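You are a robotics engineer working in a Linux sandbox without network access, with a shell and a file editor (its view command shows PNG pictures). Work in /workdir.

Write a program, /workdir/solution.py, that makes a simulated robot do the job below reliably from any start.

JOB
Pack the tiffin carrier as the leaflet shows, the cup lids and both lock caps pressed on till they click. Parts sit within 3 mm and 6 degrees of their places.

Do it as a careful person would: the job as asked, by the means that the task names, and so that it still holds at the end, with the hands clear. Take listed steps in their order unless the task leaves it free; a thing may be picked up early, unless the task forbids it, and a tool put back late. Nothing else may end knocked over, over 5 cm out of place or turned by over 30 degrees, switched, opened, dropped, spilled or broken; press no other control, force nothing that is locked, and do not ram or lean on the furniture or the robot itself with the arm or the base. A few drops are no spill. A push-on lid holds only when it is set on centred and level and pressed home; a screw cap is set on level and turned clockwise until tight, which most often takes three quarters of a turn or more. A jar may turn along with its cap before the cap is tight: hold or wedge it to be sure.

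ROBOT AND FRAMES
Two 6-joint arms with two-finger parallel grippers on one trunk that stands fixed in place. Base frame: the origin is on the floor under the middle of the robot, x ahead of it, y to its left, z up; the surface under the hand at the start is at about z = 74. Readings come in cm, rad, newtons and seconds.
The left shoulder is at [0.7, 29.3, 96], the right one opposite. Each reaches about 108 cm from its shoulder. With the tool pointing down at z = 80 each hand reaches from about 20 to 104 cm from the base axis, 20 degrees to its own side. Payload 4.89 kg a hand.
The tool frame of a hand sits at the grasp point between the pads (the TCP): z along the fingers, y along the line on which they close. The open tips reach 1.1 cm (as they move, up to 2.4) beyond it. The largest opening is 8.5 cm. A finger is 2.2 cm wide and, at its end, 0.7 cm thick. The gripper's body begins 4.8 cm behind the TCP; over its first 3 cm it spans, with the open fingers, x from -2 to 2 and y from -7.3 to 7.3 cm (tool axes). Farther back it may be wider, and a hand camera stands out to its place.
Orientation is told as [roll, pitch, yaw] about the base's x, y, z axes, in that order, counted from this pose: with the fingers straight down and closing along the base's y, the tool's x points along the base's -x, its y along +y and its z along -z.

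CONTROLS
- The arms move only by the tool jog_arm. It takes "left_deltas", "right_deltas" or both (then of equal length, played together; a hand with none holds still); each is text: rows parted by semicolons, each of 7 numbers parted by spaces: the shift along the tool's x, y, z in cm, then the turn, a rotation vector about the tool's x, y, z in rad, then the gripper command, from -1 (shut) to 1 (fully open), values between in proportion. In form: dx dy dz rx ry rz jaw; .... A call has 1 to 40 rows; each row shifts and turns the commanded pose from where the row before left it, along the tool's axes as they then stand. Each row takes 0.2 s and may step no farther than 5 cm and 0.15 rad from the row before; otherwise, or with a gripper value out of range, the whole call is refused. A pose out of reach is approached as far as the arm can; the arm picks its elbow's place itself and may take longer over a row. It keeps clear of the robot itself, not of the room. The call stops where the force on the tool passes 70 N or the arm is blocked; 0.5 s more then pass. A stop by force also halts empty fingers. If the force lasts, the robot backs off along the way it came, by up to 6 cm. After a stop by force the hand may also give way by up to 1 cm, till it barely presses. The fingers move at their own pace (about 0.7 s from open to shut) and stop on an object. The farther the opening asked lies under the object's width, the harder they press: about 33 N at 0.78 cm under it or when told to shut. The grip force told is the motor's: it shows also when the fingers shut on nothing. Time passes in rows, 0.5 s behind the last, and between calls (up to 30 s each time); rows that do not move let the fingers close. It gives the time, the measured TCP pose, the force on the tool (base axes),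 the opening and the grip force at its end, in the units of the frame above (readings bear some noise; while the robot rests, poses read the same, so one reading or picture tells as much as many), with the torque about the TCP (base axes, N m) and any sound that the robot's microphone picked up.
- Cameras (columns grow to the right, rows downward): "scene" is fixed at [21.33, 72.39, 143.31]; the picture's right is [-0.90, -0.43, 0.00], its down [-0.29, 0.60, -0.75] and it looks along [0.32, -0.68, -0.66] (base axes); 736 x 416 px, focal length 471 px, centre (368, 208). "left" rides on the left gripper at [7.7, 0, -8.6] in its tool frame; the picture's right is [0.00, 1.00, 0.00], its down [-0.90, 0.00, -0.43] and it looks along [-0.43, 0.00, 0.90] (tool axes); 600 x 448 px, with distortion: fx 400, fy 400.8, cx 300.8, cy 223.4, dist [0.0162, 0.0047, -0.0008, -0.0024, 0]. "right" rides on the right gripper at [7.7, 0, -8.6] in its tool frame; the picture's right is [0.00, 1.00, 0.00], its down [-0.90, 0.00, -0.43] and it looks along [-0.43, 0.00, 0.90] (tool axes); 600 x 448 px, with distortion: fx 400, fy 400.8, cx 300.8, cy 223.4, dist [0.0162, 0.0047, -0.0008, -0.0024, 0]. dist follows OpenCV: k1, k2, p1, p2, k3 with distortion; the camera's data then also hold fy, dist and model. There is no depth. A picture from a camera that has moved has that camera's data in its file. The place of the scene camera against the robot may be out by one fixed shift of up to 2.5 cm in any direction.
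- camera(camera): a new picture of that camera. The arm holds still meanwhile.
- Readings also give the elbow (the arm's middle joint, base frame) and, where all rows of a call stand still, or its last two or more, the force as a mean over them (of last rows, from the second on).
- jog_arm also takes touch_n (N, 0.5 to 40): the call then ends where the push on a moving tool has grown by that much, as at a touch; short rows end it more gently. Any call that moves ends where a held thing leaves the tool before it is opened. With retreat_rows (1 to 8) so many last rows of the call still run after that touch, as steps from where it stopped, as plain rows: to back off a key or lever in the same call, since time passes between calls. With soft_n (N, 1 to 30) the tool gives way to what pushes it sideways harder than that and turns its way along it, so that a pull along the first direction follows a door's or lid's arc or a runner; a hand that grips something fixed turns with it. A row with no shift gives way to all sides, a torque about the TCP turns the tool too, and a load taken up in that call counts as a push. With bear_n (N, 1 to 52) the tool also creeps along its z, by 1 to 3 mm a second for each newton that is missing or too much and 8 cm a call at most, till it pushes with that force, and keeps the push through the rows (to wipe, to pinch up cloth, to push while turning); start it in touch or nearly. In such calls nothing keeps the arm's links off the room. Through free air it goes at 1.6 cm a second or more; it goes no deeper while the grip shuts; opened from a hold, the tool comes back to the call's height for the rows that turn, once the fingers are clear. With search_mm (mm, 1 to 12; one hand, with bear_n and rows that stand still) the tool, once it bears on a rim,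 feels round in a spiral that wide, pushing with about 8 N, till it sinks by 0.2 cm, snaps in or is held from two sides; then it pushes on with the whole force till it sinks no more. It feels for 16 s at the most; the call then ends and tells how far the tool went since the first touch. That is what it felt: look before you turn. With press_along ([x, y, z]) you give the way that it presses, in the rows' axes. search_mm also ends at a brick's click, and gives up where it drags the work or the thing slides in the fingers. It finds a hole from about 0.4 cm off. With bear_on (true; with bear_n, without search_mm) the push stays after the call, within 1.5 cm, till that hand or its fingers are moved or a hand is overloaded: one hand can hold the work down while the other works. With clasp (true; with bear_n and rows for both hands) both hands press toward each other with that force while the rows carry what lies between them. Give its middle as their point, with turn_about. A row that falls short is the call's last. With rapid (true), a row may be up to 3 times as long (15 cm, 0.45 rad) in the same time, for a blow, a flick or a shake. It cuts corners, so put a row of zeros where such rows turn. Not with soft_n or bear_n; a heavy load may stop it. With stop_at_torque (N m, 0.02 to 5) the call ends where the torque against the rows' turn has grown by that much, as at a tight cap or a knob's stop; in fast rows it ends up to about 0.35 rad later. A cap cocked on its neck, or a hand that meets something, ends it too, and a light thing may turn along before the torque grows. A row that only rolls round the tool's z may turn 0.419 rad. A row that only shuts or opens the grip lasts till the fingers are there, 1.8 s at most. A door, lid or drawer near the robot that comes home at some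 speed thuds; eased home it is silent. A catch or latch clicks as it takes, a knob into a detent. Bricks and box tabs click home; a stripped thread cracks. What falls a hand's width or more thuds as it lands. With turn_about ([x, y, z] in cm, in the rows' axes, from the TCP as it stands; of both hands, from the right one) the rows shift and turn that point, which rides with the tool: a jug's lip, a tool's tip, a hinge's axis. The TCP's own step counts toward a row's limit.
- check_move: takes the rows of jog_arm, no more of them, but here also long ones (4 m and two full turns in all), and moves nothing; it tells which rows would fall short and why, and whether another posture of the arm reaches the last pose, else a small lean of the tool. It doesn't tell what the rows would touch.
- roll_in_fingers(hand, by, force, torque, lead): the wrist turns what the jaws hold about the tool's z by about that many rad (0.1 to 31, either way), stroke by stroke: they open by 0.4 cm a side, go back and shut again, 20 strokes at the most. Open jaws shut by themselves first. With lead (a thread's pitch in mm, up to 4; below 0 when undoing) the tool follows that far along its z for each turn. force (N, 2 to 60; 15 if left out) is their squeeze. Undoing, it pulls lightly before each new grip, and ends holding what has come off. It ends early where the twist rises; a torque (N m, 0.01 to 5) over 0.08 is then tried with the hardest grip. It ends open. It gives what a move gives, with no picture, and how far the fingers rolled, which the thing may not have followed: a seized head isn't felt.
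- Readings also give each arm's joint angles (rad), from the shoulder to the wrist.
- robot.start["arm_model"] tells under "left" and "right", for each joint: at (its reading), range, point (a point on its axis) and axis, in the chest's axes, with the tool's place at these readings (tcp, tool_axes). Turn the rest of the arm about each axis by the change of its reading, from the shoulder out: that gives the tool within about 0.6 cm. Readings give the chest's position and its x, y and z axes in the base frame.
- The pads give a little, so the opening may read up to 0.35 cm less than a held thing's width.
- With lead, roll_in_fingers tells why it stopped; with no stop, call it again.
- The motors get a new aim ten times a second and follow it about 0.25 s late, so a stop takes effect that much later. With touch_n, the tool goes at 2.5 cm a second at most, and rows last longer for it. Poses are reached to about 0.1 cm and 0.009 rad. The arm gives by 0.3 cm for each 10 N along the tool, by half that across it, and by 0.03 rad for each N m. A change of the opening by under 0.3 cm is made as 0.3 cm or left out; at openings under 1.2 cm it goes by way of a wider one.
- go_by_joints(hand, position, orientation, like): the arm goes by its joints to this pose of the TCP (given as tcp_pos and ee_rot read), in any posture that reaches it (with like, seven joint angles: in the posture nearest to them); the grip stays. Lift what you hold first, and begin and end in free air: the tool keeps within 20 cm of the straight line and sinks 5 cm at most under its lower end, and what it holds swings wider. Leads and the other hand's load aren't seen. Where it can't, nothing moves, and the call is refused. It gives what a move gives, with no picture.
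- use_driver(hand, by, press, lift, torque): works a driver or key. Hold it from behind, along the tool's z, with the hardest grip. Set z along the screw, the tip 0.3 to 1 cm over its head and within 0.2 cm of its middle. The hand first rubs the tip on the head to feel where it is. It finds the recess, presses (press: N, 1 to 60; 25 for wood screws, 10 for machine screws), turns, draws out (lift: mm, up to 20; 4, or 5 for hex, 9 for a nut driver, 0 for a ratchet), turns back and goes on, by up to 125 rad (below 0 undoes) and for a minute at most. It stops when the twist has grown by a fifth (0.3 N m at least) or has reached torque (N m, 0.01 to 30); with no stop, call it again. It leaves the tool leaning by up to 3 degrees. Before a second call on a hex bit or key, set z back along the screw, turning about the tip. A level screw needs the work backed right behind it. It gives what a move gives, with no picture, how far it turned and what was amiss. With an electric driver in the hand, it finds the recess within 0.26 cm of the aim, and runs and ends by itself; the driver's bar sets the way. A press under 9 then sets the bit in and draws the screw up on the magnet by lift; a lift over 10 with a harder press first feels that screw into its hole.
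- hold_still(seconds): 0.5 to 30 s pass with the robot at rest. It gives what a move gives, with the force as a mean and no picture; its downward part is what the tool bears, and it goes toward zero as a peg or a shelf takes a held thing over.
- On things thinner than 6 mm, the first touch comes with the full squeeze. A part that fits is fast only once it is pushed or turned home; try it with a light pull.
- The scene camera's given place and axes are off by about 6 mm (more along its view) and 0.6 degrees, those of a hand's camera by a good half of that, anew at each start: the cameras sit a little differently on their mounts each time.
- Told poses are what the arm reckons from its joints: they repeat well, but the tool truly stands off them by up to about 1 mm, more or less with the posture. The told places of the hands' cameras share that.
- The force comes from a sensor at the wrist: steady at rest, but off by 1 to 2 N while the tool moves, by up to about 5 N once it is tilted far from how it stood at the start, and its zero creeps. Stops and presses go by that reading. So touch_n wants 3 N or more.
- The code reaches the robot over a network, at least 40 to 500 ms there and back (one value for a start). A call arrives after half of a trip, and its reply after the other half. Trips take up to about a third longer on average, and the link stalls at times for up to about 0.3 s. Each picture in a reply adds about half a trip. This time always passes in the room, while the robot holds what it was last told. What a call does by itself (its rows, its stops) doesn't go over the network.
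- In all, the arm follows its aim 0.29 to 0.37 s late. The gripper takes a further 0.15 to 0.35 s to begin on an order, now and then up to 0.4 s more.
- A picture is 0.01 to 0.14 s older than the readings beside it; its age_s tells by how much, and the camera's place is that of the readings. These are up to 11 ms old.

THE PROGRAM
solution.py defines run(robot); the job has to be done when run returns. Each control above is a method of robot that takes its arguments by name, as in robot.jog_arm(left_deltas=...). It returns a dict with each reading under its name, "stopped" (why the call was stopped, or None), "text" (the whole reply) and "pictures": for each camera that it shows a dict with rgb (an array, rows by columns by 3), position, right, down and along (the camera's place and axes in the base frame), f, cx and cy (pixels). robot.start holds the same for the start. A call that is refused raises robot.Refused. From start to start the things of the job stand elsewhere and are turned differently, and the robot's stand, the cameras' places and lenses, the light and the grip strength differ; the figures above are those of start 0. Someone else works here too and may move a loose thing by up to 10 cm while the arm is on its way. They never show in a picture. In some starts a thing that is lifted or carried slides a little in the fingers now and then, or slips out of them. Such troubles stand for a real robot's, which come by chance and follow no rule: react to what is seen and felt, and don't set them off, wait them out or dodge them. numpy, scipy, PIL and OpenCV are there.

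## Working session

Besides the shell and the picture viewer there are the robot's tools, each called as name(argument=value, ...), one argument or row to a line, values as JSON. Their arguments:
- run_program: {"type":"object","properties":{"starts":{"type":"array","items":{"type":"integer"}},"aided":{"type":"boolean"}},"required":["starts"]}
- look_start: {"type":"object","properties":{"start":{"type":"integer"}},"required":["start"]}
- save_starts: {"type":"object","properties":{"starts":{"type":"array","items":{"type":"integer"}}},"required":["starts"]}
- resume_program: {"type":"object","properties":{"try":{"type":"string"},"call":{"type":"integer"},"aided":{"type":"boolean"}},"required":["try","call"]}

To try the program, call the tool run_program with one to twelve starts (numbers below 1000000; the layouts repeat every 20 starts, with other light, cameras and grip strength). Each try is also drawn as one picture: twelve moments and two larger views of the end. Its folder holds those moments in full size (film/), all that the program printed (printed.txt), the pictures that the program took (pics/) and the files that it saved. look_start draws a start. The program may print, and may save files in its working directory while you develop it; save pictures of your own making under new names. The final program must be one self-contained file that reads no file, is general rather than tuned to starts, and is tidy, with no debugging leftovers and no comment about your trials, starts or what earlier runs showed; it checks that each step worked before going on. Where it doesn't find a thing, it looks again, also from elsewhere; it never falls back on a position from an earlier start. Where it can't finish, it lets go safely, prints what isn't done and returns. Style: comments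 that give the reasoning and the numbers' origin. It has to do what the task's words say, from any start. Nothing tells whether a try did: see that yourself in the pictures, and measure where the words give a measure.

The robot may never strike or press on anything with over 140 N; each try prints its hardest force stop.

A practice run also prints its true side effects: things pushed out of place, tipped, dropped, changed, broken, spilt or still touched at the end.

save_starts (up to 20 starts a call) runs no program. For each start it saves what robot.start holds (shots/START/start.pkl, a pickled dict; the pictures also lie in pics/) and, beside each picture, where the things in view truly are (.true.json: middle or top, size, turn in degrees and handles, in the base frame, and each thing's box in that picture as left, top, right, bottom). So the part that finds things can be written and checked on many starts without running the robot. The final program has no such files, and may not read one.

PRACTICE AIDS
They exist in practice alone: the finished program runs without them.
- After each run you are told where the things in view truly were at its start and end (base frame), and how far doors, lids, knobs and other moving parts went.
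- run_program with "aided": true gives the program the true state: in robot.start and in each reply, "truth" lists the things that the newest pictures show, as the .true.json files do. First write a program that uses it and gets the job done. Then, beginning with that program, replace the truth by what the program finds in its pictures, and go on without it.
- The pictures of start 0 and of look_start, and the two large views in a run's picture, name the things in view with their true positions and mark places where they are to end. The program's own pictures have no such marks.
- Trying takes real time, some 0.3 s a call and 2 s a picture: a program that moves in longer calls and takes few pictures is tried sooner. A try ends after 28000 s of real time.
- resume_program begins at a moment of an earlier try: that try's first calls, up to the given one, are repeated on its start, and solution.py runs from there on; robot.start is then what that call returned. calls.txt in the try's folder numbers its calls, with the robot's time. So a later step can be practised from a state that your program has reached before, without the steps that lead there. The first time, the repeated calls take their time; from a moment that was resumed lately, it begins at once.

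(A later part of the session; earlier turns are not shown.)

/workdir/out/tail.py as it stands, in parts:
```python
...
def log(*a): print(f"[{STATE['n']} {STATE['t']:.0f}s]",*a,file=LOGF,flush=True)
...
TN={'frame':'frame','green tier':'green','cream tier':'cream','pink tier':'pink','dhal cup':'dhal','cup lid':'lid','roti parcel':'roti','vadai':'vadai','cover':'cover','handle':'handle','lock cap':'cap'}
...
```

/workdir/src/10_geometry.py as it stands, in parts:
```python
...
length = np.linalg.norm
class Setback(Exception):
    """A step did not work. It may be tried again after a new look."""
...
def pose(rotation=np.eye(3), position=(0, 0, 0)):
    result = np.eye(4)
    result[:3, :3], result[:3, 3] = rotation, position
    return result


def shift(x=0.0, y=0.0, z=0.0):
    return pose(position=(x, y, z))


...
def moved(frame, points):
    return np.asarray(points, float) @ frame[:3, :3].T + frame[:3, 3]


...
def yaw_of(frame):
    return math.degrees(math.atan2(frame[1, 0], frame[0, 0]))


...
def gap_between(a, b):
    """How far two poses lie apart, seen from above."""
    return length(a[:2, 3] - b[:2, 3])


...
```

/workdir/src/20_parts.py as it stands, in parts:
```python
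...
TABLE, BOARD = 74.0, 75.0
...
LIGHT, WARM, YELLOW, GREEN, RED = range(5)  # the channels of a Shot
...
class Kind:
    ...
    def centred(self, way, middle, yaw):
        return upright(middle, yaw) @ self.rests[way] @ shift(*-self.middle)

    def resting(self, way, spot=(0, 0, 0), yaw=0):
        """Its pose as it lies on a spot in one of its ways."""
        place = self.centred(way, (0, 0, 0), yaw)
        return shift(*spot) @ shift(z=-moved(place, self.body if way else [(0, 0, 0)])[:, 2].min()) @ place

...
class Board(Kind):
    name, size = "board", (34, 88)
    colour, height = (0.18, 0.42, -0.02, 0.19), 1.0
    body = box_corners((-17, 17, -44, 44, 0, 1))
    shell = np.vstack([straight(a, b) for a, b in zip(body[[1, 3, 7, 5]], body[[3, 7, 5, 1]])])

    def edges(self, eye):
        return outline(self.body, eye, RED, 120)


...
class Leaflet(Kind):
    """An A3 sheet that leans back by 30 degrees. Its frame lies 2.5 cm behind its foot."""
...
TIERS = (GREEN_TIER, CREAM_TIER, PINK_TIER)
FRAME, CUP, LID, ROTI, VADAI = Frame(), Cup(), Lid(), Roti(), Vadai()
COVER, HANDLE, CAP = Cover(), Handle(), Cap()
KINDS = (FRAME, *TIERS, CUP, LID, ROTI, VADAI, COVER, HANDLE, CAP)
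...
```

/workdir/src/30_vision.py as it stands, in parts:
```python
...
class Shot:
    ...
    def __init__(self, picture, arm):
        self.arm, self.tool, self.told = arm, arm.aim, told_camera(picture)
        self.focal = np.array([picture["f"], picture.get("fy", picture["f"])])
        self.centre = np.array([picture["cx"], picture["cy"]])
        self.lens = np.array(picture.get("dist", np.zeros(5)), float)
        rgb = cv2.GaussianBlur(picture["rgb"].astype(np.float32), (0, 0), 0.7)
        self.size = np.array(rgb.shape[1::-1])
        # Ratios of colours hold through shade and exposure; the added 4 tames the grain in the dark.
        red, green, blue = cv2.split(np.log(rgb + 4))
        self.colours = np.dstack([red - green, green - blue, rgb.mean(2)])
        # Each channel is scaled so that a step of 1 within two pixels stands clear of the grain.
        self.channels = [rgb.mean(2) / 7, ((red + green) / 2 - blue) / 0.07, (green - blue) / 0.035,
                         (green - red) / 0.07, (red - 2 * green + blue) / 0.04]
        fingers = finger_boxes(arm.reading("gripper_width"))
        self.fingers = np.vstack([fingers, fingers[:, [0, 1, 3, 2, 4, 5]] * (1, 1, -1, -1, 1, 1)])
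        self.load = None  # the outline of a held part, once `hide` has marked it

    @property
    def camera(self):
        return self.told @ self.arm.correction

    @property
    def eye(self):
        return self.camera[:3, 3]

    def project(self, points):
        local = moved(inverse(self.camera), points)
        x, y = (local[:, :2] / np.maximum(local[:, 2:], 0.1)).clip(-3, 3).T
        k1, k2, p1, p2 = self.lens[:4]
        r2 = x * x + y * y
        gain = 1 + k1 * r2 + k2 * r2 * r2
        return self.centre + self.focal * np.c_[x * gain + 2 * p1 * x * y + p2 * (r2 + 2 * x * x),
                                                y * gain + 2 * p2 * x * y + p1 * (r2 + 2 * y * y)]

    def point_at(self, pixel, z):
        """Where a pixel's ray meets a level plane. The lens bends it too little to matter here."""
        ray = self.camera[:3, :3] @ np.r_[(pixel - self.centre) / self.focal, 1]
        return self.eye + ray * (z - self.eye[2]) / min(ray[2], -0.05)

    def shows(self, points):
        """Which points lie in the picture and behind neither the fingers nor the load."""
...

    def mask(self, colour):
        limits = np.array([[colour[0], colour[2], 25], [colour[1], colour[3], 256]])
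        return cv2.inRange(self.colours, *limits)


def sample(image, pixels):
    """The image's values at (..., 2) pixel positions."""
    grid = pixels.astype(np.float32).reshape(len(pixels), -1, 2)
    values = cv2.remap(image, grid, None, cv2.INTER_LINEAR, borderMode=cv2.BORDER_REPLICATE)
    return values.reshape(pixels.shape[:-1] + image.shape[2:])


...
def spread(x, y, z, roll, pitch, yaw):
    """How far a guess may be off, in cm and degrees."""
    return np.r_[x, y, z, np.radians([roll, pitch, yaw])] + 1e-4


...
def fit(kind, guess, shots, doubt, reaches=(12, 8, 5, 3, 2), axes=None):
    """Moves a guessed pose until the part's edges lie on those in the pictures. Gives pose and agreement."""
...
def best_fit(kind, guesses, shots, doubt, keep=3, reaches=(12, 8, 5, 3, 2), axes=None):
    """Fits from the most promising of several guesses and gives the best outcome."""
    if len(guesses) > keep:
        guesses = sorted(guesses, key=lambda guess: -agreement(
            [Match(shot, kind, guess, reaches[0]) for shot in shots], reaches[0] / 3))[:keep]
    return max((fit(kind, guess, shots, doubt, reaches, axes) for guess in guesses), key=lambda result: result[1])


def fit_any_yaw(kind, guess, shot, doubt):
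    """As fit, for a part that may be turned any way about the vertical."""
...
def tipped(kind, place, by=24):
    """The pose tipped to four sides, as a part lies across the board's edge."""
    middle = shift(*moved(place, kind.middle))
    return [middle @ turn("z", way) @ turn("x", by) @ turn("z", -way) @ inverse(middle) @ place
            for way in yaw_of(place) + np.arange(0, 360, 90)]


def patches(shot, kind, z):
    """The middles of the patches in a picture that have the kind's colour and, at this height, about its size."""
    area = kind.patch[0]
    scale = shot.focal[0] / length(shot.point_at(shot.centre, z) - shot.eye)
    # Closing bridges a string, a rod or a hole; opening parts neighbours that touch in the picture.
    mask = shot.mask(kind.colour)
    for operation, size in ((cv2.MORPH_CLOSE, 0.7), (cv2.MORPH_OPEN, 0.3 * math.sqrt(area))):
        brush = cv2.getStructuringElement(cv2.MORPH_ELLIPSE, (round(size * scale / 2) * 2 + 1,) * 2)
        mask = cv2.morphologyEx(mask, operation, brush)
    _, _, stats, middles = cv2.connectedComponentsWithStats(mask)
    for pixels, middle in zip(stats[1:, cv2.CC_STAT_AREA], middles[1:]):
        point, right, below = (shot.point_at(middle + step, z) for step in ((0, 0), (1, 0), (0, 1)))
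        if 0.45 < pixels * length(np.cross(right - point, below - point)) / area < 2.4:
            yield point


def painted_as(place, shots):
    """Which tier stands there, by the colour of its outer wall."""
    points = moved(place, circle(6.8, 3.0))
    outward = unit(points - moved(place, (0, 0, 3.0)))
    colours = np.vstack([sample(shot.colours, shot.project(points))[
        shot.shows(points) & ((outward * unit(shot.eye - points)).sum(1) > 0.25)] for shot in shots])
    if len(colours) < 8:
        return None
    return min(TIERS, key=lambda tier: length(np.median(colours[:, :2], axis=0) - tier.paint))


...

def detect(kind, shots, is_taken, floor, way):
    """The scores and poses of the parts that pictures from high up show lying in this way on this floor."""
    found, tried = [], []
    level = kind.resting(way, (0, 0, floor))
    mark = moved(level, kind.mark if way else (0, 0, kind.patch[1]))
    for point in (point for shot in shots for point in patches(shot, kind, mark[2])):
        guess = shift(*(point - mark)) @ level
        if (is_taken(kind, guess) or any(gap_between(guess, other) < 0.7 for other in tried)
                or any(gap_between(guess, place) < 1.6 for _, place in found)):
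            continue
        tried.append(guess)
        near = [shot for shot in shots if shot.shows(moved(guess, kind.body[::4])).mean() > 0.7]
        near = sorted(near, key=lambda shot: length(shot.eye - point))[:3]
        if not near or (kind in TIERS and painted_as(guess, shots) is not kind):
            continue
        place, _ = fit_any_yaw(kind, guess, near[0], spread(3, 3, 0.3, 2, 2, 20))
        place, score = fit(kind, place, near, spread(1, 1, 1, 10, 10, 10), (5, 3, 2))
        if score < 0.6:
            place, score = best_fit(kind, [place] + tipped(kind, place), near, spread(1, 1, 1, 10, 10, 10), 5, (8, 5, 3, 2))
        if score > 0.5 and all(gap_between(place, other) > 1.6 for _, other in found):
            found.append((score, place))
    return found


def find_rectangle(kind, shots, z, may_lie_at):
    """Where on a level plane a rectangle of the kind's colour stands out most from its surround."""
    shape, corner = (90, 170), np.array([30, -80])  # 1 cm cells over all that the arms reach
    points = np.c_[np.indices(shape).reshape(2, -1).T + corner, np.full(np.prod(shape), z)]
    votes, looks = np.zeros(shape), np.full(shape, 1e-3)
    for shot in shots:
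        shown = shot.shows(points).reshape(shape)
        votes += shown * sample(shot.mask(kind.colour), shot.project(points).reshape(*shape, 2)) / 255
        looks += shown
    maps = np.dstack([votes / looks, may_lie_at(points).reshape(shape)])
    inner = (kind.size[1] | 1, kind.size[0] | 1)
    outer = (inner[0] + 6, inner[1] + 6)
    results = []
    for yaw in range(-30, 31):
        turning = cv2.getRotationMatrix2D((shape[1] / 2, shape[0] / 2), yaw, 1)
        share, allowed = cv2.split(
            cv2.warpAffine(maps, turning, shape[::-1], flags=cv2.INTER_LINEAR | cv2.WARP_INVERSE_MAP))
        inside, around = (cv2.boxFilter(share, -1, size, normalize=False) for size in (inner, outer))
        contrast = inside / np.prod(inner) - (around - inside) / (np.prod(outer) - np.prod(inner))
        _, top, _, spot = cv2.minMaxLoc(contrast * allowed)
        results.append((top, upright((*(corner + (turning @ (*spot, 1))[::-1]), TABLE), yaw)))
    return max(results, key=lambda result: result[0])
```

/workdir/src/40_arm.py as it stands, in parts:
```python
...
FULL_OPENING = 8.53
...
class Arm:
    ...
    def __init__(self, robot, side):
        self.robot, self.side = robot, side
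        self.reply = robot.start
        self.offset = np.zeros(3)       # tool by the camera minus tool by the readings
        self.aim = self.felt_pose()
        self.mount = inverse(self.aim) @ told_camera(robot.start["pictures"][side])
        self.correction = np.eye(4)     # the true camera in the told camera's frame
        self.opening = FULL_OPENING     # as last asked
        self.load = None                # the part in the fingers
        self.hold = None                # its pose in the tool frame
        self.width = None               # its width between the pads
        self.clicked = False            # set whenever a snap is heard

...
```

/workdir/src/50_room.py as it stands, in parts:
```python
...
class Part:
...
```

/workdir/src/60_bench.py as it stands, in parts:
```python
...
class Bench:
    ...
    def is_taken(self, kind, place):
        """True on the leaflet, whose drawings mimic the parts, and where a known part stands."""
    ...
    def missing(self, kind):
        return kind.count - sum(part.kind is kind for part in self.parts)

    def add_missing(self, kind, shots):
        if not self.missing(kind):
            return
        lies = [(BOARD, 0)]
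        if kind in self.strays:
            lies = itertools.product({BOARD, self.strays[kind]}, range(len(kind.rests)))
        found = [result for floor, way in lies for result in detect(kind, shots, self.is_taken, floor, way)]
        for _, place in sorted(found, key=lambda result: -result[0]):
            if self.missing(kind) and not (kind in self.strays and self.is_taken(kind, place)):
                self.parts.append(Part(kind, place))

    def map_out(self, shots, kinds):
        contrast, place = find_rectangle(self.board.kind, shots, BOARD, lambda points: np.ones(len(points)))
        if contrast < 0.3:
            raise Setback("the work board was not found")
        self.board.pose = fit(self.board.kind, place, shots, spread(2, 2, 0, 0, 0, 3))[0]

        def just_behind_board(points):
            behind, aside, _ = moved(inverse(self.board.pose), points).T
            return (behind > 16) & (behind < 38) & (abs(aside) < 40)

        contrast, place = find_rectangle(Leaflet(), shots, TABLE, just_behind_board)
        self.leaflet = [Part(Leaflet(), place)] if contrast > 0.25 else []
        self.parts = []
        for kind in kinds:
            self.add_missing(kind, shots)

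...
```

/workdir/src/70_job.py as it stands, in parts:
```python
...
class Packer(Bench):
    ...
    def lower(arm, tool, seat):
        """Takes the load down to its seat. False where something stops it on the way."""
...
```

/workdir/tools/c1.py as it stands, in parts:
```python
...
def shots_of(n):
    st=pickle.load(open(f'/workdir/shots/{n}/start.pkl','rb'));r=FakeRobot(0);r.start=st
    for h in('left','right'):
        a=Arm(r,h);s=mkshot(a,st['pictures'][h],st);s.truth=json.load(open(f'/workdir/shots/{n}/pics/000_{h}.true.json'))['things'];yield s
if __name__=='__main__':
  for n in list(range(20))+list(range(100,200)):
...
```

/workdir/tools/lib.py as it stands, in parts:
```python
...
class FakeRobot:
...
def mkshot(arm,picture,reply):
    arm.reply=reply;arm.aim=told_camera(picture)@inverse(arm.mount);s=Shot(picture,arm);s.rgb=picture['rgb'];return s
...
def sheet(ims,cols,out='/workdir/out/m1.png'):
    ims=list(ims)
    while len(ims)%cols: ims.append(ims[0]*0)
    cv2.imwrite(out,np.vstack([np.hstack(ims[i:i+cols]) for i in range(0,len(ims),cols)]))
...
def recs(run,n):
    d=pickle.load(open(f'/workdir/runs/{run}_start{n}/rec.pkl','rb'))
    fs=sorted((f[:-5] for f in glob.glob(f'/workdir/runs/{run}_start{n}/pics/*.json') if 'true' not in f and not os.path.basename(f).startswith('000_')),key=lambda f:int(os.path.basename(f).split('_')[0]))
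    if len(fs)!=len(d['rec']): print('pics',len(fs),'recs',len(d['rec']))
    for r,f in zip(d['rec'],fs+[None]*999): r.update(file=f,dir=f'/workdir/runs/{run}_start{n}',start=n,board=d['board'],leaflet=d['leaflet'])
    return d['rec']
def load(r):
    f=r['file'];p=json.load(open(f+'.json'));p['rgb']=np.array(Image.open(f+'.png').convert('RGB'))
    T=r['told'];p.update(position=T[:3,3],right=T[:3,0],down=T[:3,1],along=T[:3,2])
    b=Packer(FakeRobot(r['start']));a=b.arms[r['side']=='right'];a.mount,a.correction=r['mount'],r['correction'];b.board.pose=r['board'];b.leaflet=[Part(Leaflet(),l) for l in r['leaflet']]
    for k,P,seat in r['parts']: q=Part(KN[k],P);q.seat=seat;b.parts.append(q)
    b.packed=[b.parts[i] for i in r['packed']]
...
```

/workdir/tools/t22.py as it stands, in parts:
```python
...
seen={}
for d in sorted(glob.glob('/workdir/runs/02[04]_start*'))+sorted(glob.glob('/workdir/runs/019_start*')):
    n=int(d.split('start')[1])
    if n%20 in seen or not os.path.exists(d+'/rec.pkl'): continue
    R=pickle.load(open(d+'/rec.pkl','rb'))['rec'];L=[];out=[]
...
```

View /workdir/out/m1.png

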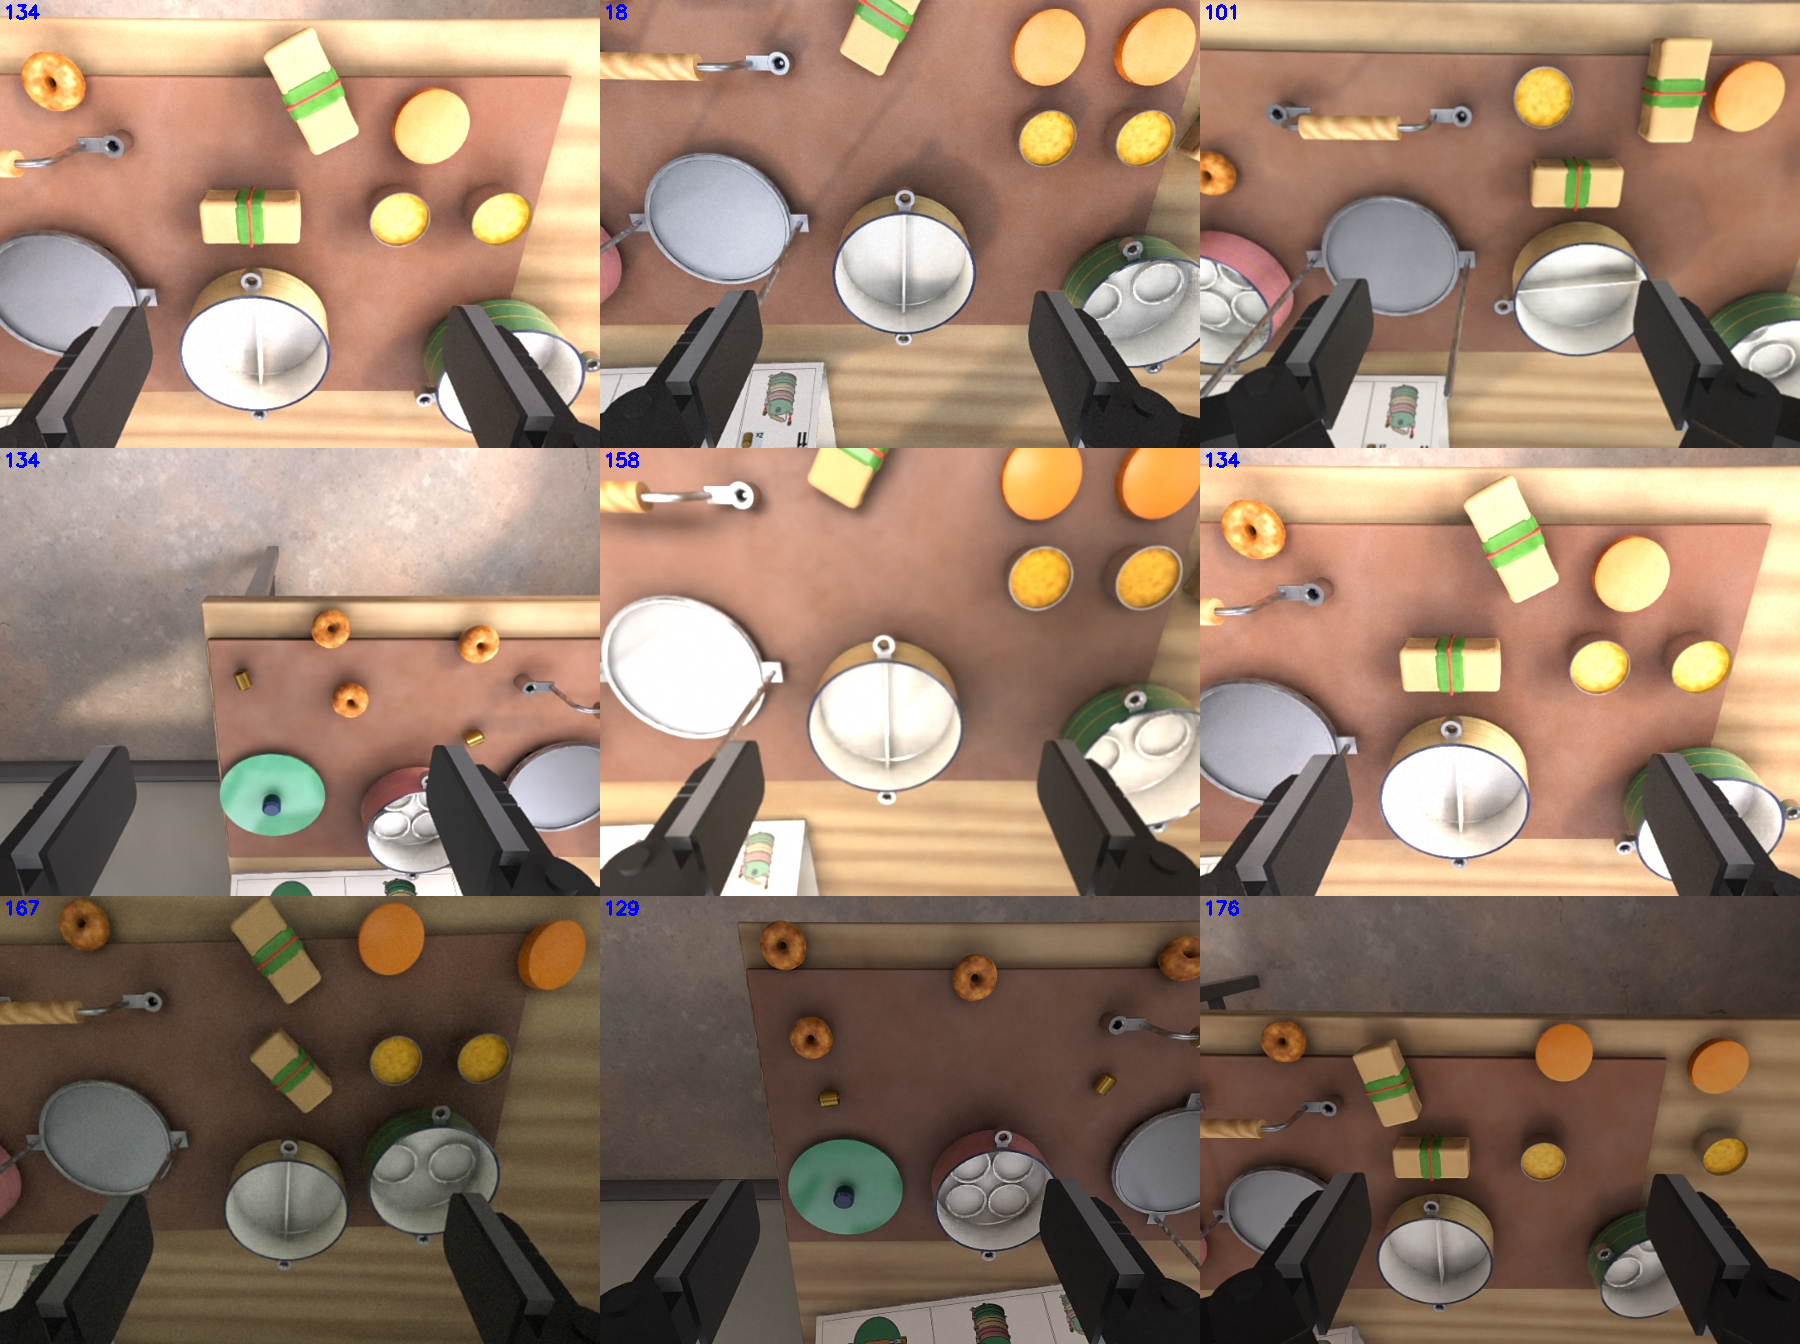

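```bash
cd /workdir && cat > tools/c2.py <<'E'
# detection rate in single start pictures over many lightings
exec(open('/workdir/tools/c1.py').read().replace("__main__","x"))
from multiprocessing import Pool
def one(n):
    out=[]
    for i,s in enumerate(shots_of(n)):
        for kind in KINDS:
            T=[t for t in s.truth if TN[kind.name] in t['name']]
            tm=lambda t:np.array(t['centre'])-((0,0,9.45-.7) if kind is FRAME else 0)
            f=DET(kind,[s])
            for t in T:
                P=kind.centred(0,tm(t),t['yaw'])
                if s.shows(moved(P,kind.body)).mean()>.95 and t['tilt']<8:
                    sc=[x for x,p in f if length((moved(p,kind.middle)-tm(t))[:2])<1.5]
                    out.append((kind.name,n,i,max(sc) if sc else 0))
            for x,p in f:
                m=moved(p,kind.middle)
                o=[t['name'] for t in s.truth if length((m-t['centre'])[:2])<2.5]
                if not any(TN[kind.name] in k for k in o) and not(kind is CAP and not o): out.append(('FP '+kind.name+' on '+(o[0] if o else 'nothing'),n,i,x))
    return out
def DET(kind,shots): return detect(kind,shots,lambda *a:False,BOARD,0,*map(eval,sys.argv[1:]))
if __name__=='__main__':
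    cv2.setNumThreads(1)
    with Pool(2) as p: R=sum(p.map(one,list(range(100,200))+[18,12]),[])
    for k in sorted({r[0] for r in R}):
        r=[x for x in R if x[0]==k];v=np.array([x[3] for x in r])
        if k[:2]=='FP': print(k,len(r),'max %.2f'%v.max(),[(x[1],x[2]) for x in r][:3])
        else: print(k,len(r),'missed',[(x[1],x[2]) for x in r if x[3]==0],'scores',np.percentile(v[v>0],[0,5,50]).round(2))
E
export OMP_NUM_THREADS=1 OPENBLAS_NUM_THREADS=1; time python tools/c2.py
cat > /tmp/d.py <<'E'
exec(open('/workdir/tools/c1.py').read().replace("__main__","x"))
B={}
for d in sorted(glob.glob('/workdir/runs/02[04]_start*'))+sorted(glob.glob('/workdir/runs/019_start*')):
    B.setdefault(int(d.split('start')[1])%20,pickle.load(open(d+'/rec.pkl','rb'))['board'])
pickle.dump(B,open('/workdir/out/boards.pkl','wb'))
R=[]
for n in range(100,200):
    for i,s in enumerate(shots_of(n)):
        g=np.array([(x,y,0) for x in np.arange(-22,23) for y in np.arange(-50,51)]);on=(abs(g[:,0])<16)&(abs(g[:,1])<43);off=(g[:,0]>18)|(g[:,0]<-18.5)&(g[:,0]>-21)
        P=moved(B[n%20],g+(0,0,1));ok=s.shows(P)
        for t in s.truth: ok&=length(P[:,:2]-t['centre'][:2],axis=1)>max(t['size'][:2])/2+3
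        if (ok&on).sum()<100 or (ok&off).sum()<20: continue
        px=s.project(P);c=sample(s.colours,px);m=sample(s.mask(Board.colour),px[:,None])[:,0]/255
        R.append((n,i,m[ok&on].mean(),m[ok&off].mean(),*np.median(c[ok&on],0),*np.median(c[ok&off],0)))
R=np.array(R);print(len(R));print(np.percentile(R[:,2:],[0,2,50,98,100],axis=0));print(R[np.argsort(R[:,2]-R[:,3])[:8]])
E
python /tmp/d.py
```

```text
FP cream tier on nothing 11 max 0.58 [(102, 1), (111, 1), (112, 1)]
FP cream tier on tiffin frame 1 max 0.53 [(177, 0)]
FP cup lid on dhal cup 39 max 0.77 [(103, 0), (107, 0), (114, 0)]
FP cup lid on nothing 2 max 0.63 [(142, 0), (164, 0)]
FP cup lid on roti parcel 2 max 0.69 [(125, 0), (125, 0)]
FP cup lid on vadai fritter 74 max 0.76 [(101, 1), (102, 1), (103, 1)]
FP dhal cup on nothing 2 max 0.82 [(143, 0), (12, 0)]
FP dhal cup on orange cup lid 6 max 0.66 [(105, 0), (108, 0), (168, 0)]
FP frame on cream tiffin tier 41 max 0.87 [(100, 0), (104, 0), (105, 0)]
FP frame on green tiffin tier 5 max 0.81 [(109, 0), (152, 0), (164, 0)]
FP frame on nothing 74 max 0.89 [(102, 0), (102, 1), (102, 1)]
FP frame on pink tiffin tier 13 max 0.87 [(105, 1), (111, 1), (112, 1)]
FP handle on nothing 21 max 0.59 [(101, 0), (105, 0), (108, 0)]
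FP handle on vadai fritter 1 max 0.53 [(106, 0)]
FP lock cap on roti parcel 14 max 0.90 [(107, 0), (108, 0), (114, 0)]
FP lock cap on tiffin handle 1 max 0.61 [(127, 0)]
FP lock cap on vadai fritter 92 max 0.89 [(106, 1), (106, 1), (106, 1)]
FP roti parcel on nothing 6 max 0.85 [(129, 1), (132, 1), (135, 0)]
FP vadai on dhal cup 40 max 0.95 [(107, 0), (107, 0), (110, 0)]
FP vadai on nothing 6 max 0.57 [(125, 0), (125, 0), (136, 0)]
FP vadai on orange cup lid 8 max 0.60 [(127, 0), (128, 0), (129, 0)]
FP vadai on roti parcel 2 max 0.59 [(125, 0), (125, 1)]
cover 87 missed [] scores [0.95 0.99 1.  ]
cream tier 88 missed [(119, 0), (125, 0), (127, 0), (129, 0), (138, 0), (145, 0), (157, 0), (159, 0), (179, 0), (181, 0)] scores [0.78 0.84 0.97]
cup lid 102 missed [(101, 0), (133, 0), (134, 0), (192, 0), (18, 0)] scores [0.74 0.92 0.96]
dhal cup 127 missed [(134, 0), (134, 0)] scores [0.75 0.78 0.92]
frame 17 missed [] scores [0.62 0.82 0.93]
green tier 6 missed [(149, 0), (189, 0)] scores [0.81 0.82 0.9 ]
handle 65 missed [(115, 0), (136, 0), (150, 0), (152, 0), (170, 0), (182, 0), (190, 0)] scores [0.67 0.71 0.91]
pink tier 33 missed [(119, 1), (120, 1), (140, 1), (155, 1), (171, 1), (187, 1)] scores [0.82 0.84 0.89]
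roti parcel 155 missed [(157, 0), (171, 0), (187, 0), (191, 0)] scores [0.67 0.89 0.94]
vadai 268 missed [(134, 0)] scores [0.8  0.92 0.97]
181
[[  0.     0.     0.19   0.03  71.67   0.01   0.02  93.45]
 [  0.01   0.     0.22   0.06  79.52   0.04   0.06  97.11]
 [  0.97   0.     0.3    0.14  99.96   0.17   0.23 135.  ]
 [  1.     0.09   0.4    0.24 136.46   0.25   0.32 172.07]
 [  1.     0.26   0.47   0.28 161.48   0.31   0.35 211.43]]
[[125.     0.     0.     0.04   0.47   0.28 111.69   0.31   0.35 145.52]
 [162.     0.     0.01   0.03   0.41   0.23  99.65   0.25   0.31 134.75]
 [125.     1.     0.01   0.03   0.42   0.24 128.06   0.26   0.3  157.6 ]
 [152.     1.     0.     0.     0.36   0.22  98.75   0.2    0.31 135.92]
 [152.     0.     0.     0.     0.35   0.24 117.64   0.2    0.32 147.09]
 [133.     0.     0.01   0.     0.35   0.26 126.88   0.2    0.33 152.23]
 [106.     0.     0.01   0.     0.35   0.24 104.74   0.2    0.32 140.51]
 [133.     1.     0.02   0.     0.37   0.24 116.83   0.21   0.29 126.97]]
real	1m27.752s
user	2m47.800s
sys	0m0.834s
```

```bash
cd /workdir && cat > /tmp/e.py <<'E'
exec(open('/workdir/tools/c1.py').read().replace("__main__","x"))
B=pickle.load(open('/workdir/out/boards.pkl','rb'))
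R=[];F=[];S=[]
for n in range(100,200):
    for i,s in enumerate(shots_of(n)):
        g=np.array([(x,y,0) for x in np.arange(-22,23) for y in np.arange(-50,51)]);on=(abs(g[:,0])<16)&(abs(g[:,1])<43)
        P=moved(B[n%20],g+(0,0,1));ok=s.shows(P)
        for t in s.truth: ok&=length(P[:,:2]-t['centre'][:2],axis=1)>max(t['size'][:2])/2+3
        if (ok&on).sum()<100: continue
        c=sample(s.colours,s.project(P));R.append((n,i,*np.median(c[ok&on],0)))
        F.append(cv2.resize(s.rgb[240:].astype(np.float32),(60,21),interpolation=cv2.INTER_AREA))
        S.append(cv2.resize(s.rgb.astype(np.float32),(150,112),interpolation=cv2.INTER_AREA))
R=np.array(R);F=np.array(F);pickle.dump((R,F,S),open('/workdir/out/wb.pkl','wb'))
print('board sd',R[:,2:4].std(0),np.corrcoef(R[:,2],R[:,3])[0,1])
L=np.log(F+4);C=np.stack([L[...,0]-L[...,1],L[...,1]-L[...,2]],-1)
res=np.zeros((21,60))
for y in range(21):
    for x in range(60):
        res[y,x]=length((R[:,2:4]-C[:,y,x]).std(0))
print(np.sort(res.ravel())[:10].round(3),[np.unravel_index(k,res.shape) for k in np.argsort(res.ravel())[:10]])
m=F.mean(0);im=np.vstack([cv2.resize(m[:,:,::-1],(1200,420),interpolation=0),cv2.resize(cv2.cvtColor((res/.1*255).clip(0,255).astype(np.float32),cv2.COLOR_GRAY2BGR),(1200,420),interpolation=0)])
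cv2.imwrite('/workdir/out/m1.png',im)
for nm,f in(('dark',lambda a:a[a.mean(1)<np.percentile(a.mean(1),8)].mean(0)),('mean',lambda a:a.mean(0)),('bright',lambda a:np.median(a[(a.min(1)>np.percentile(a.min(1),95))],0))):
    v=np.log(np.array([f(s.reshape(-1,3)) for s in S])+4);c=np.c_[v[:,0]-v[:,1],v[:,1]-v[:,2]];d=R[:,2:4]-c
    print(nm,c.mean(0),d.std(0).round(3),np.percentile(d,[0,100],axis=0).T.ravel())
E
python /tmp/e.py
```

```text
board sd [0.04 0.04] 0.8114141249755755
[0.04 0.04 0.04 0.05 0.05 0.05 0.05 0.05 0.05 0.05] [(np.int64(13), np.int64(12)), (np.int64(18), np.int64(51)), (np.int64(18), np.int64(50)), (np.int64(11), np.int64(13)), (np.int64(14), np.int64(12)), (np.int64(19), np.int64(56)), (np.int64(10), np.int64(13)), (np.int64(12), np.int64(13)), (np.int64(12), np.int64(12)), (np.int64(20), np.int64(56))]
dark [0.05 0.03] [0.02 0.03] [0.16 0.33 0.03 0.19]
mean [0.15 0.13] [0.03 0.03] [ 0.09  0.22 -0.06  0.09]
bright [0.03 0.02] [0.03 0.03] [0.2  0.39 0.03 0.21][ WARN:0@4.810] global loadsave.cpp:1063 imwrite_ Unsupported depth image for selected encoder is fallbacked to CV_8U.
```

```bash
cd /workdir && python - <<'E'
import re
def sub(f,a,b,n=1):
    s=open(f).read();assert s.count(a)==n,(f,a,s.count(a));open(f,'w').write(s.replace(a,b))
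V='src/30_vision.py'
sub(V,"""        self.colours = np.dstack([red - green, green - blue, rgb.mean(2)])
""","""        self.tinted = np.dstack([red - green, green - blue, rgb.mean(2)])
""")
sub(V,"""    @property
    def eye(self):
        return self.camera[:3, 3]
""","""    @property
    def eye(self):
        return self.camera[:3, 3]

    @property
    def colours(self):
        \"\"\"Each pixel's log(red / green), log(green / blue) and brightness, as in white light.\"\"\"
        return self.tinted - np.float32([*self.arm.tint, 0])
""")
sub(V,"""    def mask(self, colour):
        limits = np.array([[colour[0], colour[2], 25], [colour[1], colour[3], 256]])
        return cv2.inRange(self.colours, *limits)
""","""    def mask(self, colour, leeway=0.0):
        low, high = np.reshape(colour, (2, 2)).T + self.arm.tint
        return cv2.inRange(self.tinted, np.r_[low - leeway, 25], np.r_[high + leeway, 256])
""")
sub(V,"""    # Closing bridges a string, a rod or a hole; opening parts neighbours that touch in the picture.
    mask = shot.mask(kind.colour)
    for operation, size in ((cv2.MORPH_CLOSE, 0.7), (cv2.MORPH_OPEN, 0.3 * math.sqrt(area))):
        brush = cv2.getStructuringElement(cv2.MORPH_ELLIPSE, (round(size * scale / 2) * 2 + 1,) * 2)
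        mask = cv2.morphologyEx(mask, operation, brush)
    _, _, stats, middles = cv2.connectedComponentsWithStats(mask)
    for pixels, middle in zip(stats[1:, cv2.CC_STAT_AREA], middles[1:]):
        point, right, below = (shot.point_at(middle + step, z) for step in ((0, 0), (1, 0), (0, 1)))
        if 0.45 < pixels * length(np.cross(right - point, below - point)) / area < 2.4:
            yield point
""","""    # Sunlight washes colours out and shade blends them with the table's, so wider and narrower limits are tried.
    for leeway in (0, -0.05, 0.07, 0.14, 0.22):
        mask = shot.mask(kind.colour, leeway)
        # Closing bridges a string, a rod or a hole; opening parts neighbours that touch in the picture.
        for operation, size in ((cv2.MORPH_CLOSE, 0.7), (cv2.MORPH_OPEN, 0.3 * math.sqrt(area))):
            brush = cv2.getStructuringElement(cv2.MORPH_ELLIPSE, (round(size * scale / 2) * 2 + 1,) * 2)
            mask = cv2.morphologyEx(mask, operation, brush)
        _, _, stats, middles = cv2.connectedComponentsWithStats(mask)
        for pixels, middle in zip(stats[1:, cv2.CC_STAT_AREA], middles[1:]):
            point, right, below = (shot.point_at(middle + step, z) for step in ((0, 0), (1, 0), (0, 1)))
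            if 0.45 < pixels * length(np.cross(right - point, below - point)) / area < 2.4:
                yield point
""")
sub(V,"""        if score > 0.5 and all(gap_between(place, other) > 1.6 for _, other in found):
""","""        # A like part of another size fits only by floating. The table lies 1 cm under the board.
        floats = abs(moved(place, kind.middle)[2] - moved(level, kind.middle)[2] + 0.3) > 1.6
        if score > 0.5 and not floats and all(gap_between(place, other) > 1.6 for _, other in found):
""")
sub('src/40_arm.py',"""        self.opening = FULL_OPENING     # as last asked
""","""        self.tint = np.zeros(2)         # what light and camera add to the two ratios of colours
        self.opening = FULL_OPENING     # as last asked
""")
s=open('tools/c2.py').read()
s=s.replace("""        for kind in KINDS:
""","""        settint(s,n)
        for kind in KINDS:
""").replace("def one(n):","""BRD=pickle.load(open('/workdir/out/boards.pkl','rb'))
def settint(s,n):
    g=np.array([(x,y,1) for x in np.arange(-16,17) for y in np.arange(-43,44)]);P=moved(BRD[n%20],g);ok=s.shows(P)
    if ok.sum()>100:
        c=sample(s.tinted,s.project(P[ok]))[:,:2];red=c[:,0]-c[:,1];s.arm.tint=np.median(c[red>np.median(red)],0)-(0.31,0.13)
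def one(n):""")
open('tools/c2.py','w').write(s)
E
export OMP_NUM_THREADS=1 OPENBLAS_NUM_THREADS=1; time python tools/c2.py
```

```text
FP cover on cream tiffin tier 2 max 0.56 [(161, 0), (173, 0)]
FP cover on green tiffin tier 5 max 0.84 [(124, 0), (151, 0), (163, 0)]
FP cover on nothing 15 max 0.79 [(115, 0), (116, 1), (122, 1)]
FP cover on pink tiffin tier 4 max 0.70 [(101, 1), (120, 1), (129, 1)]
FP cover on tiffin frame 22 max 0.92 [(101, 0), (106, 0), (111, 1)]
FP cream tier on nothing 12 max 0.58 [(102, 1), (102, 1), (111, 1)]
FP cream tier on pink tiffin tier 1 max 0.54 [(155, 1)]
FP cup lid on dhal cup 53 max 0.78 [(103, 0), (105, 0), (106, 0)]
FP cup lid on nothing 54 max 0.74 [(105, 0), (106, 0), (107, 0)]
FP cup lid on roti parcel 84 max 0.68 [(104, 0), (104, 0), (106, 0)]
FP cup lid on vadai fritter 86 max 0.76 [(100, 1), (102, 1), (103, 1)]
FP dhal cup on nothing 41 max 0.90 [(102, 0), (103, 0), (104, 0)]
FP dhal cup on orange cup lid 11 max 0.73 [(108, 0), (128, 0), (146, 0)]
FP dhal cup on roti parcel 45 max 0.59 [(102, 0), (103, 0), (105, 0)]
FP dhal cup on tiffin handle 3 max 0.57 [(138, 1), (158, 1), (196, 0)]
FP dhal cup on vadai fritter 163 max 0.72 [(100, 1), (101, 0), (101, 1)]
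FP frame on cream tiffin tier 34 max 0.87 [(100, 0), (101, 0), (104, 0)]
FP frame on green tiffin tier 6 max 0.80 [(109, 0), (112, 0), (131, 0)]
FP frame on nothing 84 max 0.89 [(102, 0), (102, 1), (102, 1)]
FP frame on pink tiffin tier 19 max 0.87 [(105, 1), (107, 1), (112, 1)]
FP handle on nothing 38 max 0.63 [(101, 0), (106, 0), (108, 0)]
FP lock cap on roti parcel 29 max 0.91 [(104, 0), (106, 0), (107, 0)]
FP lock cap on tiffin handle 3 max 0.60 [(125, 1), (140, 1), (187, 0)]
FP lock cap on vadai fritter 201 max 0.89 [(101, 0), (104, 1), (105, 1)]
FP roti parcel on nothing 32 max 0.85 [(107, 1), (111, 1), (119, 1)]
FP vadai on dhal cup 90 max 0.96 [(100, 0), (100, 0), (102, 0)]
FP vadai on nothing 80 max 0.86 [(102, 0), (103, 0), (103, 0)]
FP vadai on orange cup lid 12 max 0.62 [(108, 0), (111, 1), (127, 0)]
FP vadai on roti parcel 6 max 0.59 [(113, 0), (125, 0), (125, 1)]
cover 87 missed [] scores [0.95 0.99 1.  ]
cream tier 88 missed [(119, 0), (129, 0), (145, 0), (159, 0), (162, 0), (179, 0)] scores [0.78 0.87 0.97]
cup lid 102 missed [(120, 0), (134, 0), (138, 0)] scores [0.65 0.9  0.96]
dhal cup 127 missed [] scores [0.7  0.78 0.92]
frame 17 missed [] scores [0.62 0.82 0.93]
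green tier 6 missed [(149, 0)] scores [0.81 0.82 0.88]
handle 65 missed [(115, 0), (136, 0), (150, 0), (170, 0), (182, 0), (190, 0)] scores [0.67 0.71 0.9 ]
pink tier 33 missed [(140, 1), (155, 1), (171, 1), (187, 1)] scores [0.82 0.84 0.9 ]
roti parcel 155 missed [(108, 0), (120, 0), (157, 0), (183, 0), (183, 0)] scores [0.8  0.88 0.94]
vadai 268 missed [(125, 1)] scores [0.51 0.93 0.97]
real	4m4.092s
user	7m51.526s
sys	0m0.556s
```

```bash
cd /workdir && python - <<'E'
def sub(f,a,b,n=1):
    s=open(f).read();assert s.count(a)==n,(f,a,s.count(a));open(f,'w').write(s.replace(a,b))
V='src/30_vision.py'
s=open(V).read()
a=s.index('def patches(');b=s.index('def painted_as')
s=s[:a]+'''def patches(shot, kind, z, leeway):
    """The middles of the patches in a picture that have the kind's colour and, at this height, about its size."""
    area = kind.patch[0]
    scale = shot.focal[0] / length(shot.point_at(shot.centre, z) - shot.eye)
    # Closing bridges a string, a rod or a hole; opening parts neighbours that touch in the picture.
    mask = shot.mask(kind.colour, leeway)
    for operation, size in ((cv2.MORPH_CLOSE, 0.7), (cv2.MORPH_OPEN, 0.3 * math.sqrt(area))):
        brush = cv2.getStructuringElement(cv2.MORPH_ELLIPSE, (round(size * scale / 2) * 2 + 1,) * 2)
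        mask = cv2.morphologyEx(mask, operation, brush)
    _, _, stats, middles = cv2.connectedComponentsWithStats(mask)
    for pixels, middle in zip(stats[1:, cv2.CC_STAT_AREA], middles[1:]):
        point, right, below = (shot.point_at(middle + step, z) for step in ((0, 0), (1, 0), (0, 1)))
        if 0.45 < pixels * length(np.cross(right - point, below - point)) / area < 2.4:
            yield point


'''+s[b:]
a=s.index('def detect(')
s=s[:a]+'''def detect(kind, shots, is_taken, floor, way):
    """The scores and poses of the parts that pictures from high up show lying in this way on this floor."""
    found, tried = [], []
    level = kind.resting(way, (0, 0, floor))
    mark = moved(level, kind.mark if way else (0, 0, kind.patch[1]))
    # Sunlight washes a colour out and shade blends it with the table's, so the limits are also
    # tried wider and narrower. What needs such leeway ranks lower.
    for leeway, shot in itertools.product((0, -0.05, 0.07, 0.14, 0.22), shots):
        for point in patches(shot, kind, mark[2], leeway):
            guess = shift(*(point - mark)) @ level
            if (is_taken(kind, guess) or any(gap_between(guess, other) < 0.7 for other in tried)
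                    or any(gap_between(guess, place) < 1.6 and score > 0.7 for score, place in found)):
                continue
            tried.append(guess)
            near = [other for other in shots if other.shows(moved(guess, kind.body[::4])).mean() > 0.7]
            near = sorted(near, key=lambda other: length(other.eye - point))[:3]
            if near and (kind not in TIERS or painted_as(guess, shots) is kind):
                place, score = fit_roughly(kind, guess, near)
                if score > 0.5:
                    found.append((score - abs(leeway), place))
    return found


def find_rectangle(kind, shots, z, likeness, may_lie_at):
    """Where on a level plane a rectangle stands out most from its surround, by each pixel's likeness to it."""
    shape, corner = (90, 170), np.array([30, -80])  # 1 cm cells over all that the arms reach
    points = np.c_[np.indices(shape).reshape(2, -1).T + corner, np.full(np.prod(shape), z)]
    votes, looks = np.zeros(shape), np.full(shape, 1e-3)
    for shot in shots:
        shown = shot.shows(points).reshape(shape)
        votes += shown * sample(likeness(shot), shot.project(points).reshape(*shape, 2))
        looks += shown
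'''+s[s.index('    maps = np.dstack([votes'):]
s=s.replace('''def patches(''','''def fit_roughly(kind, guess, shots):
    """As fit, for a part of which only a patch was seen, so that it may be turned and tipped."""
    doubt = spread(1, 1, 1, 10, 10, 10)
    place, _ = fit_any_yaw(kind, guess, shots[0], spread(3, 3, 0.3, 2, 2, 20))
    place, score = fit(kind, place, shots, doubt, (5, 3, 2))
    if score < 0.6:
        return best_fit(kind, [place] + tipped(kind, place), shots, doubt, 5, (8, 5, 3, 2))
    return place, score


def patches(''')
open(V,'w').write(s)
B='src/60_bench.py'
sub(B,"""        for _, place in sorted(found, key=lambda result: -result[0]):
            if self.missing(kind) and not (kind in self.strays and self.is_taken(kind, place)):
                self.parts.append(Part(kind, place))
""","""        for _, place in sorted(found, key=lambda result: -result[0]):
            if self.missing(kind) and not self.is_taken(kind, place):
                self.parts.append(Part(kind, place))
""")
sub(B,"""        contrast, place = find_rectangle(self.board.kind, shots, BOARD, lambda points: np.ones(len(points)))
        if contrast < 0.3:
            raise Setback("the work board was not found")
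        self.board.pose = fit(self.board.kind, place, shots, spread(2, 2, 0, 0, 0, 3))[0]
""","""        # In any light the board is redder than the table, by 5 on that channel's scale.
        contrast, place = find_rectangle(self.board.kind, shots, BOARD, lambda shot: shot.channels[RED].clip(-2, 5) / 5,
                                         lambda points: np.ones(len(points)))
        if contrast < 0.2:
            raise Setback("the work board was not found")
        self.board.pose = fit(self.board.kind, place, shots, spread(2, 2, 0, 0, 0, 3))[0]
        # Its known colour then tells each camera's tint. The redder half of the samples is bare board.
        spots = moved(self.board.pose, list(itertools.product(range(-16, 17), range(-43, 44), [1])))
        for arm in self.arms:
            seen = np.vstack([sample(shot.tinted, shot.project(spots))[shot.shows(spots), :2] for shot in shots if shot.arm is arm])
            redness = seen @ (1, -1)
            arm.tint = np.median(seen[redness > np.median(redness)], axis=0) - Board.colour
""")
sub(B,"find_rectangle(Leaflet(), shots, TABLE, just_behind_board)","find_rectangle(Leaflet(), shots, TABLE, lambda shot: shot.mask(Leaflet.colour) / 255, just_behind_board)")
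sub('src/20_parts.py',"colour, height = (0.18, 0.42, -0.02, 0.19), 1.0","colour, height = (0.31, 0.12), 1.0")
E
cat > tools/c3.py <<'E'
# whole-table mapping on recorded sweeps, with changed light.  usage: c3.py gain tr tb noise [runs]
exec(open('/workdir/tools/lib.py').read())
from multiprocessing import Pool
gain,tr,tb,noise=map(float,sys.argv[1:5])
def relight(rgb,rng):
    if gain==1 and tr==0 and tb==0 and noise==0: return rgb
    x=(rgb/255.)**2.2*gain*np.exp(2.2*np.array([tr,0,-tb]))
    if gain>1: x=x/(1+x**4)**.25
    return (255*x.clip(0,1)**(1/2.2)+rng.normal(0,noise,rgb.shape)).clip(0,255).astype(np.uint8)
def one(d):
    run,n=os.path.basename(d).split('_start');n=int(n);R=recs(run,n);rng=np.random.default_rng(n)
    b=Packer(FakeRobot(n));shots=[]
    for a in b.arms: r=[r for r in R if r['side']==a.side][-1];a.mount,a.correction=r['mount'],r['correction']
    for r in R[:12]:
        f=r['file'];p=json.load(open(f+'.json'));p['rgb']=relight(np.array(Image.open(f+'.png').convert('RGB')),rng);T=r['told'];p.update(position=T[:3,3],right=T[:3,0],down=T[:3,1],along=T[:3,2])
        shots.append(mkshot(b.arms[r['side']=='right'],p,{r['side']+'_gripper_width':r['width']}))
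    global find_rectangle;C=[];fr=FR
    def find_rectangle(*a): x=fr(*a);C.append(x[0]);return x
    t0=time.time()
    try: b.map_out(shots,(*TIERS,FRAME,COVER,LID,CUP,ROTI,VADAI,HANDLE,CAP))
    except Setback as e: return f'{run}/{n} {e} {C}',None
    T=[t for r in R[:12] for t in r['truth']];ref=[P for k,P,_ in R[24]['parts'] if k=='lock cap'] if len(R)>24 else [];bad=[]
    for p in b.parts:
        c=[t['centre'] for t in T if TN[p.kind.name] in t['name']]+([moved(P,CAP.middle) for P in ref] if p.kind is CAP else [])
        e=min([length((p.middle-x)[:2]) for x in c]+[99])
        if e>1.2: bad.append(f'FALSE {p.kind.name} {p.middle.round()} {e:.1f}')
    bad+=[f'MISS {k.name}x{b.missing(k)}' for k in KINDS if b.missing(k)]
    if gap_between(b.board.pose,R[0]['board'])>.4: bad.append('board off %.1f'%gap_between(b.board.pose,R[0]['board']))
    if len(b.leaflet)!=len(R[0]['leaflet']) or b.leaflet and gap_between(b.leaflet[0].pose,R[0]['leaflet'][0])>2.5: bad.append('leaflet')
    return (f'{run}/{n} {bad}' if bad else ''),(*C,*b.arms[0].tint,*b.arms[1].tint,time.time()-t0)
FR=find_rectangle
if __name__=='__main__':
    cv2.setNumThreads(1);D=[d for r in (sys.argv[5:] or ['019','020','024']) for d in sorted(glob.glob(f'/workdir/runs/{r}_start*' if '_' not in r else f'/workdir/runs/{r}'))]
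    with Pool(2) as p: O=p.map(one,D,1)
    for t,_ in O:
        if t: print(t)
    print(len(O),'contrast board, leaflet, tints, time\n',np.percentile([x for _,x in O if x],[0,50,100],axis=0))
E
export OMP_NUM_THREADS=1 OPENBLAS_NUM_THREADS=1; time python tools/c3.py 1 0 0 0
```

```text
019/11 ['leaflet']
020/11 ['leaflet']
024/11 ['leaflet']
024/25 ['leaflet']
024/29 ['FALSE lock cap [74. 85. 76.] 82.5']
32 contrast board, leaflet, tints, time
 [[ 0.6   0.12 -0.07 -0.06 -0.08 -0.07 21.12]
 [ 0.68  0.48 -0.03  0.   -0.03 -0.01 29.05]
 [ 0.72  0.57  0.06  0.08  0.04  0.03 36.01]]
real	7m57.210s
user	15m24.180s
sys	0m0.683s
```

```bash
cd /workdir && cat > /tmp/f.py <<'E'
sys_argv=None
import sys;sys.argv=['','1','0','0','0']
exec(open('/workdir/tools/c3.py').read().replace("__main__","x"))
ims=[]
for run,n in(('024',11),('024',25),('024',29)):
    R=recs(run,n);S=[load(r) for r in R[:12]];b=Packer(FakeRobot(n));r=[r for r in R if r['n']>51][0]
    for s in S:
        a=b.arms[s.arm.side=='right'];q=[r for r in R if r['side']==a.side][-1];a.mount,a.correction=q['mount'],q['correction'];s.arm=a
    b.map_out(S,());print(n,[a.tint for a in b.arms],[ (l.pose[:3,3],yaw_of(l.pose)) for l in b.leaflet],[(l[:3,3],yaw_of(l)) for l in R[0]['leaflet']])
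    if n==29:
        print([(round(x,2),p[:3,3]) for x,p in detect(CAP,S,b.is_taken,BOARD,0) if not any(gap_between(p,P)<5 for k,P,_ in r['parts'] if k!='lock cap')]);print([P[:3,3] for k,P,_ in r['parts'] if k=='lock cap'])
        ims+=[S[2].rgb[:,:,::-1],S[3].rgb[:,:,::-1]]
    else:
        for s in (S[5],S[11]):
            im=s.rgb[:,:,::-1].copy();m=s.mask(Leaflet.colour);im[m>0]=(im[m>0]*.6+(100,0,0)).astype(np.uint8);ims.append(im)
sheet(ims,3)
E
python /tmp/f.py
```

```text
11 [array([-0.05, -0.01]), array([-0.08, -0.02])] [] [(array([ 93.35, -27.  ,  74.  ]), -3.0000000000000004)]
25 [array([-0.04, -0.01]), array([-0.07, -0.05])] [(array([103.71, -15.41,  74.  ]), 20.0)] [(array([ 95.49, -19.29,  74.  ]), 16.0)]
29 [array([0.04, 0.01]), array([-0.04, -0.05])] [(array([102.11, -10.53,  74.  ]), 10.0)] [(array([102.11, -10.53,  74.  ]), 10.0)]
[(np.float64(0.87), array([65.99,  3.25, 74.67])), (np.float64(0.51), array([ 67.05, -26.45,  75.2 ])), (np.float64(0.85), array([73.51, 85.31, 74.82])), (np.float64(0.77), array([ 67.59, -26.48,  74.76])), (np.float64(0.28), array([71.93, 27.4 , 76.3 ]))]
[array([ 67.62, -26.27,  75.21]), array([65.98,  3.25, 74.67])]
```

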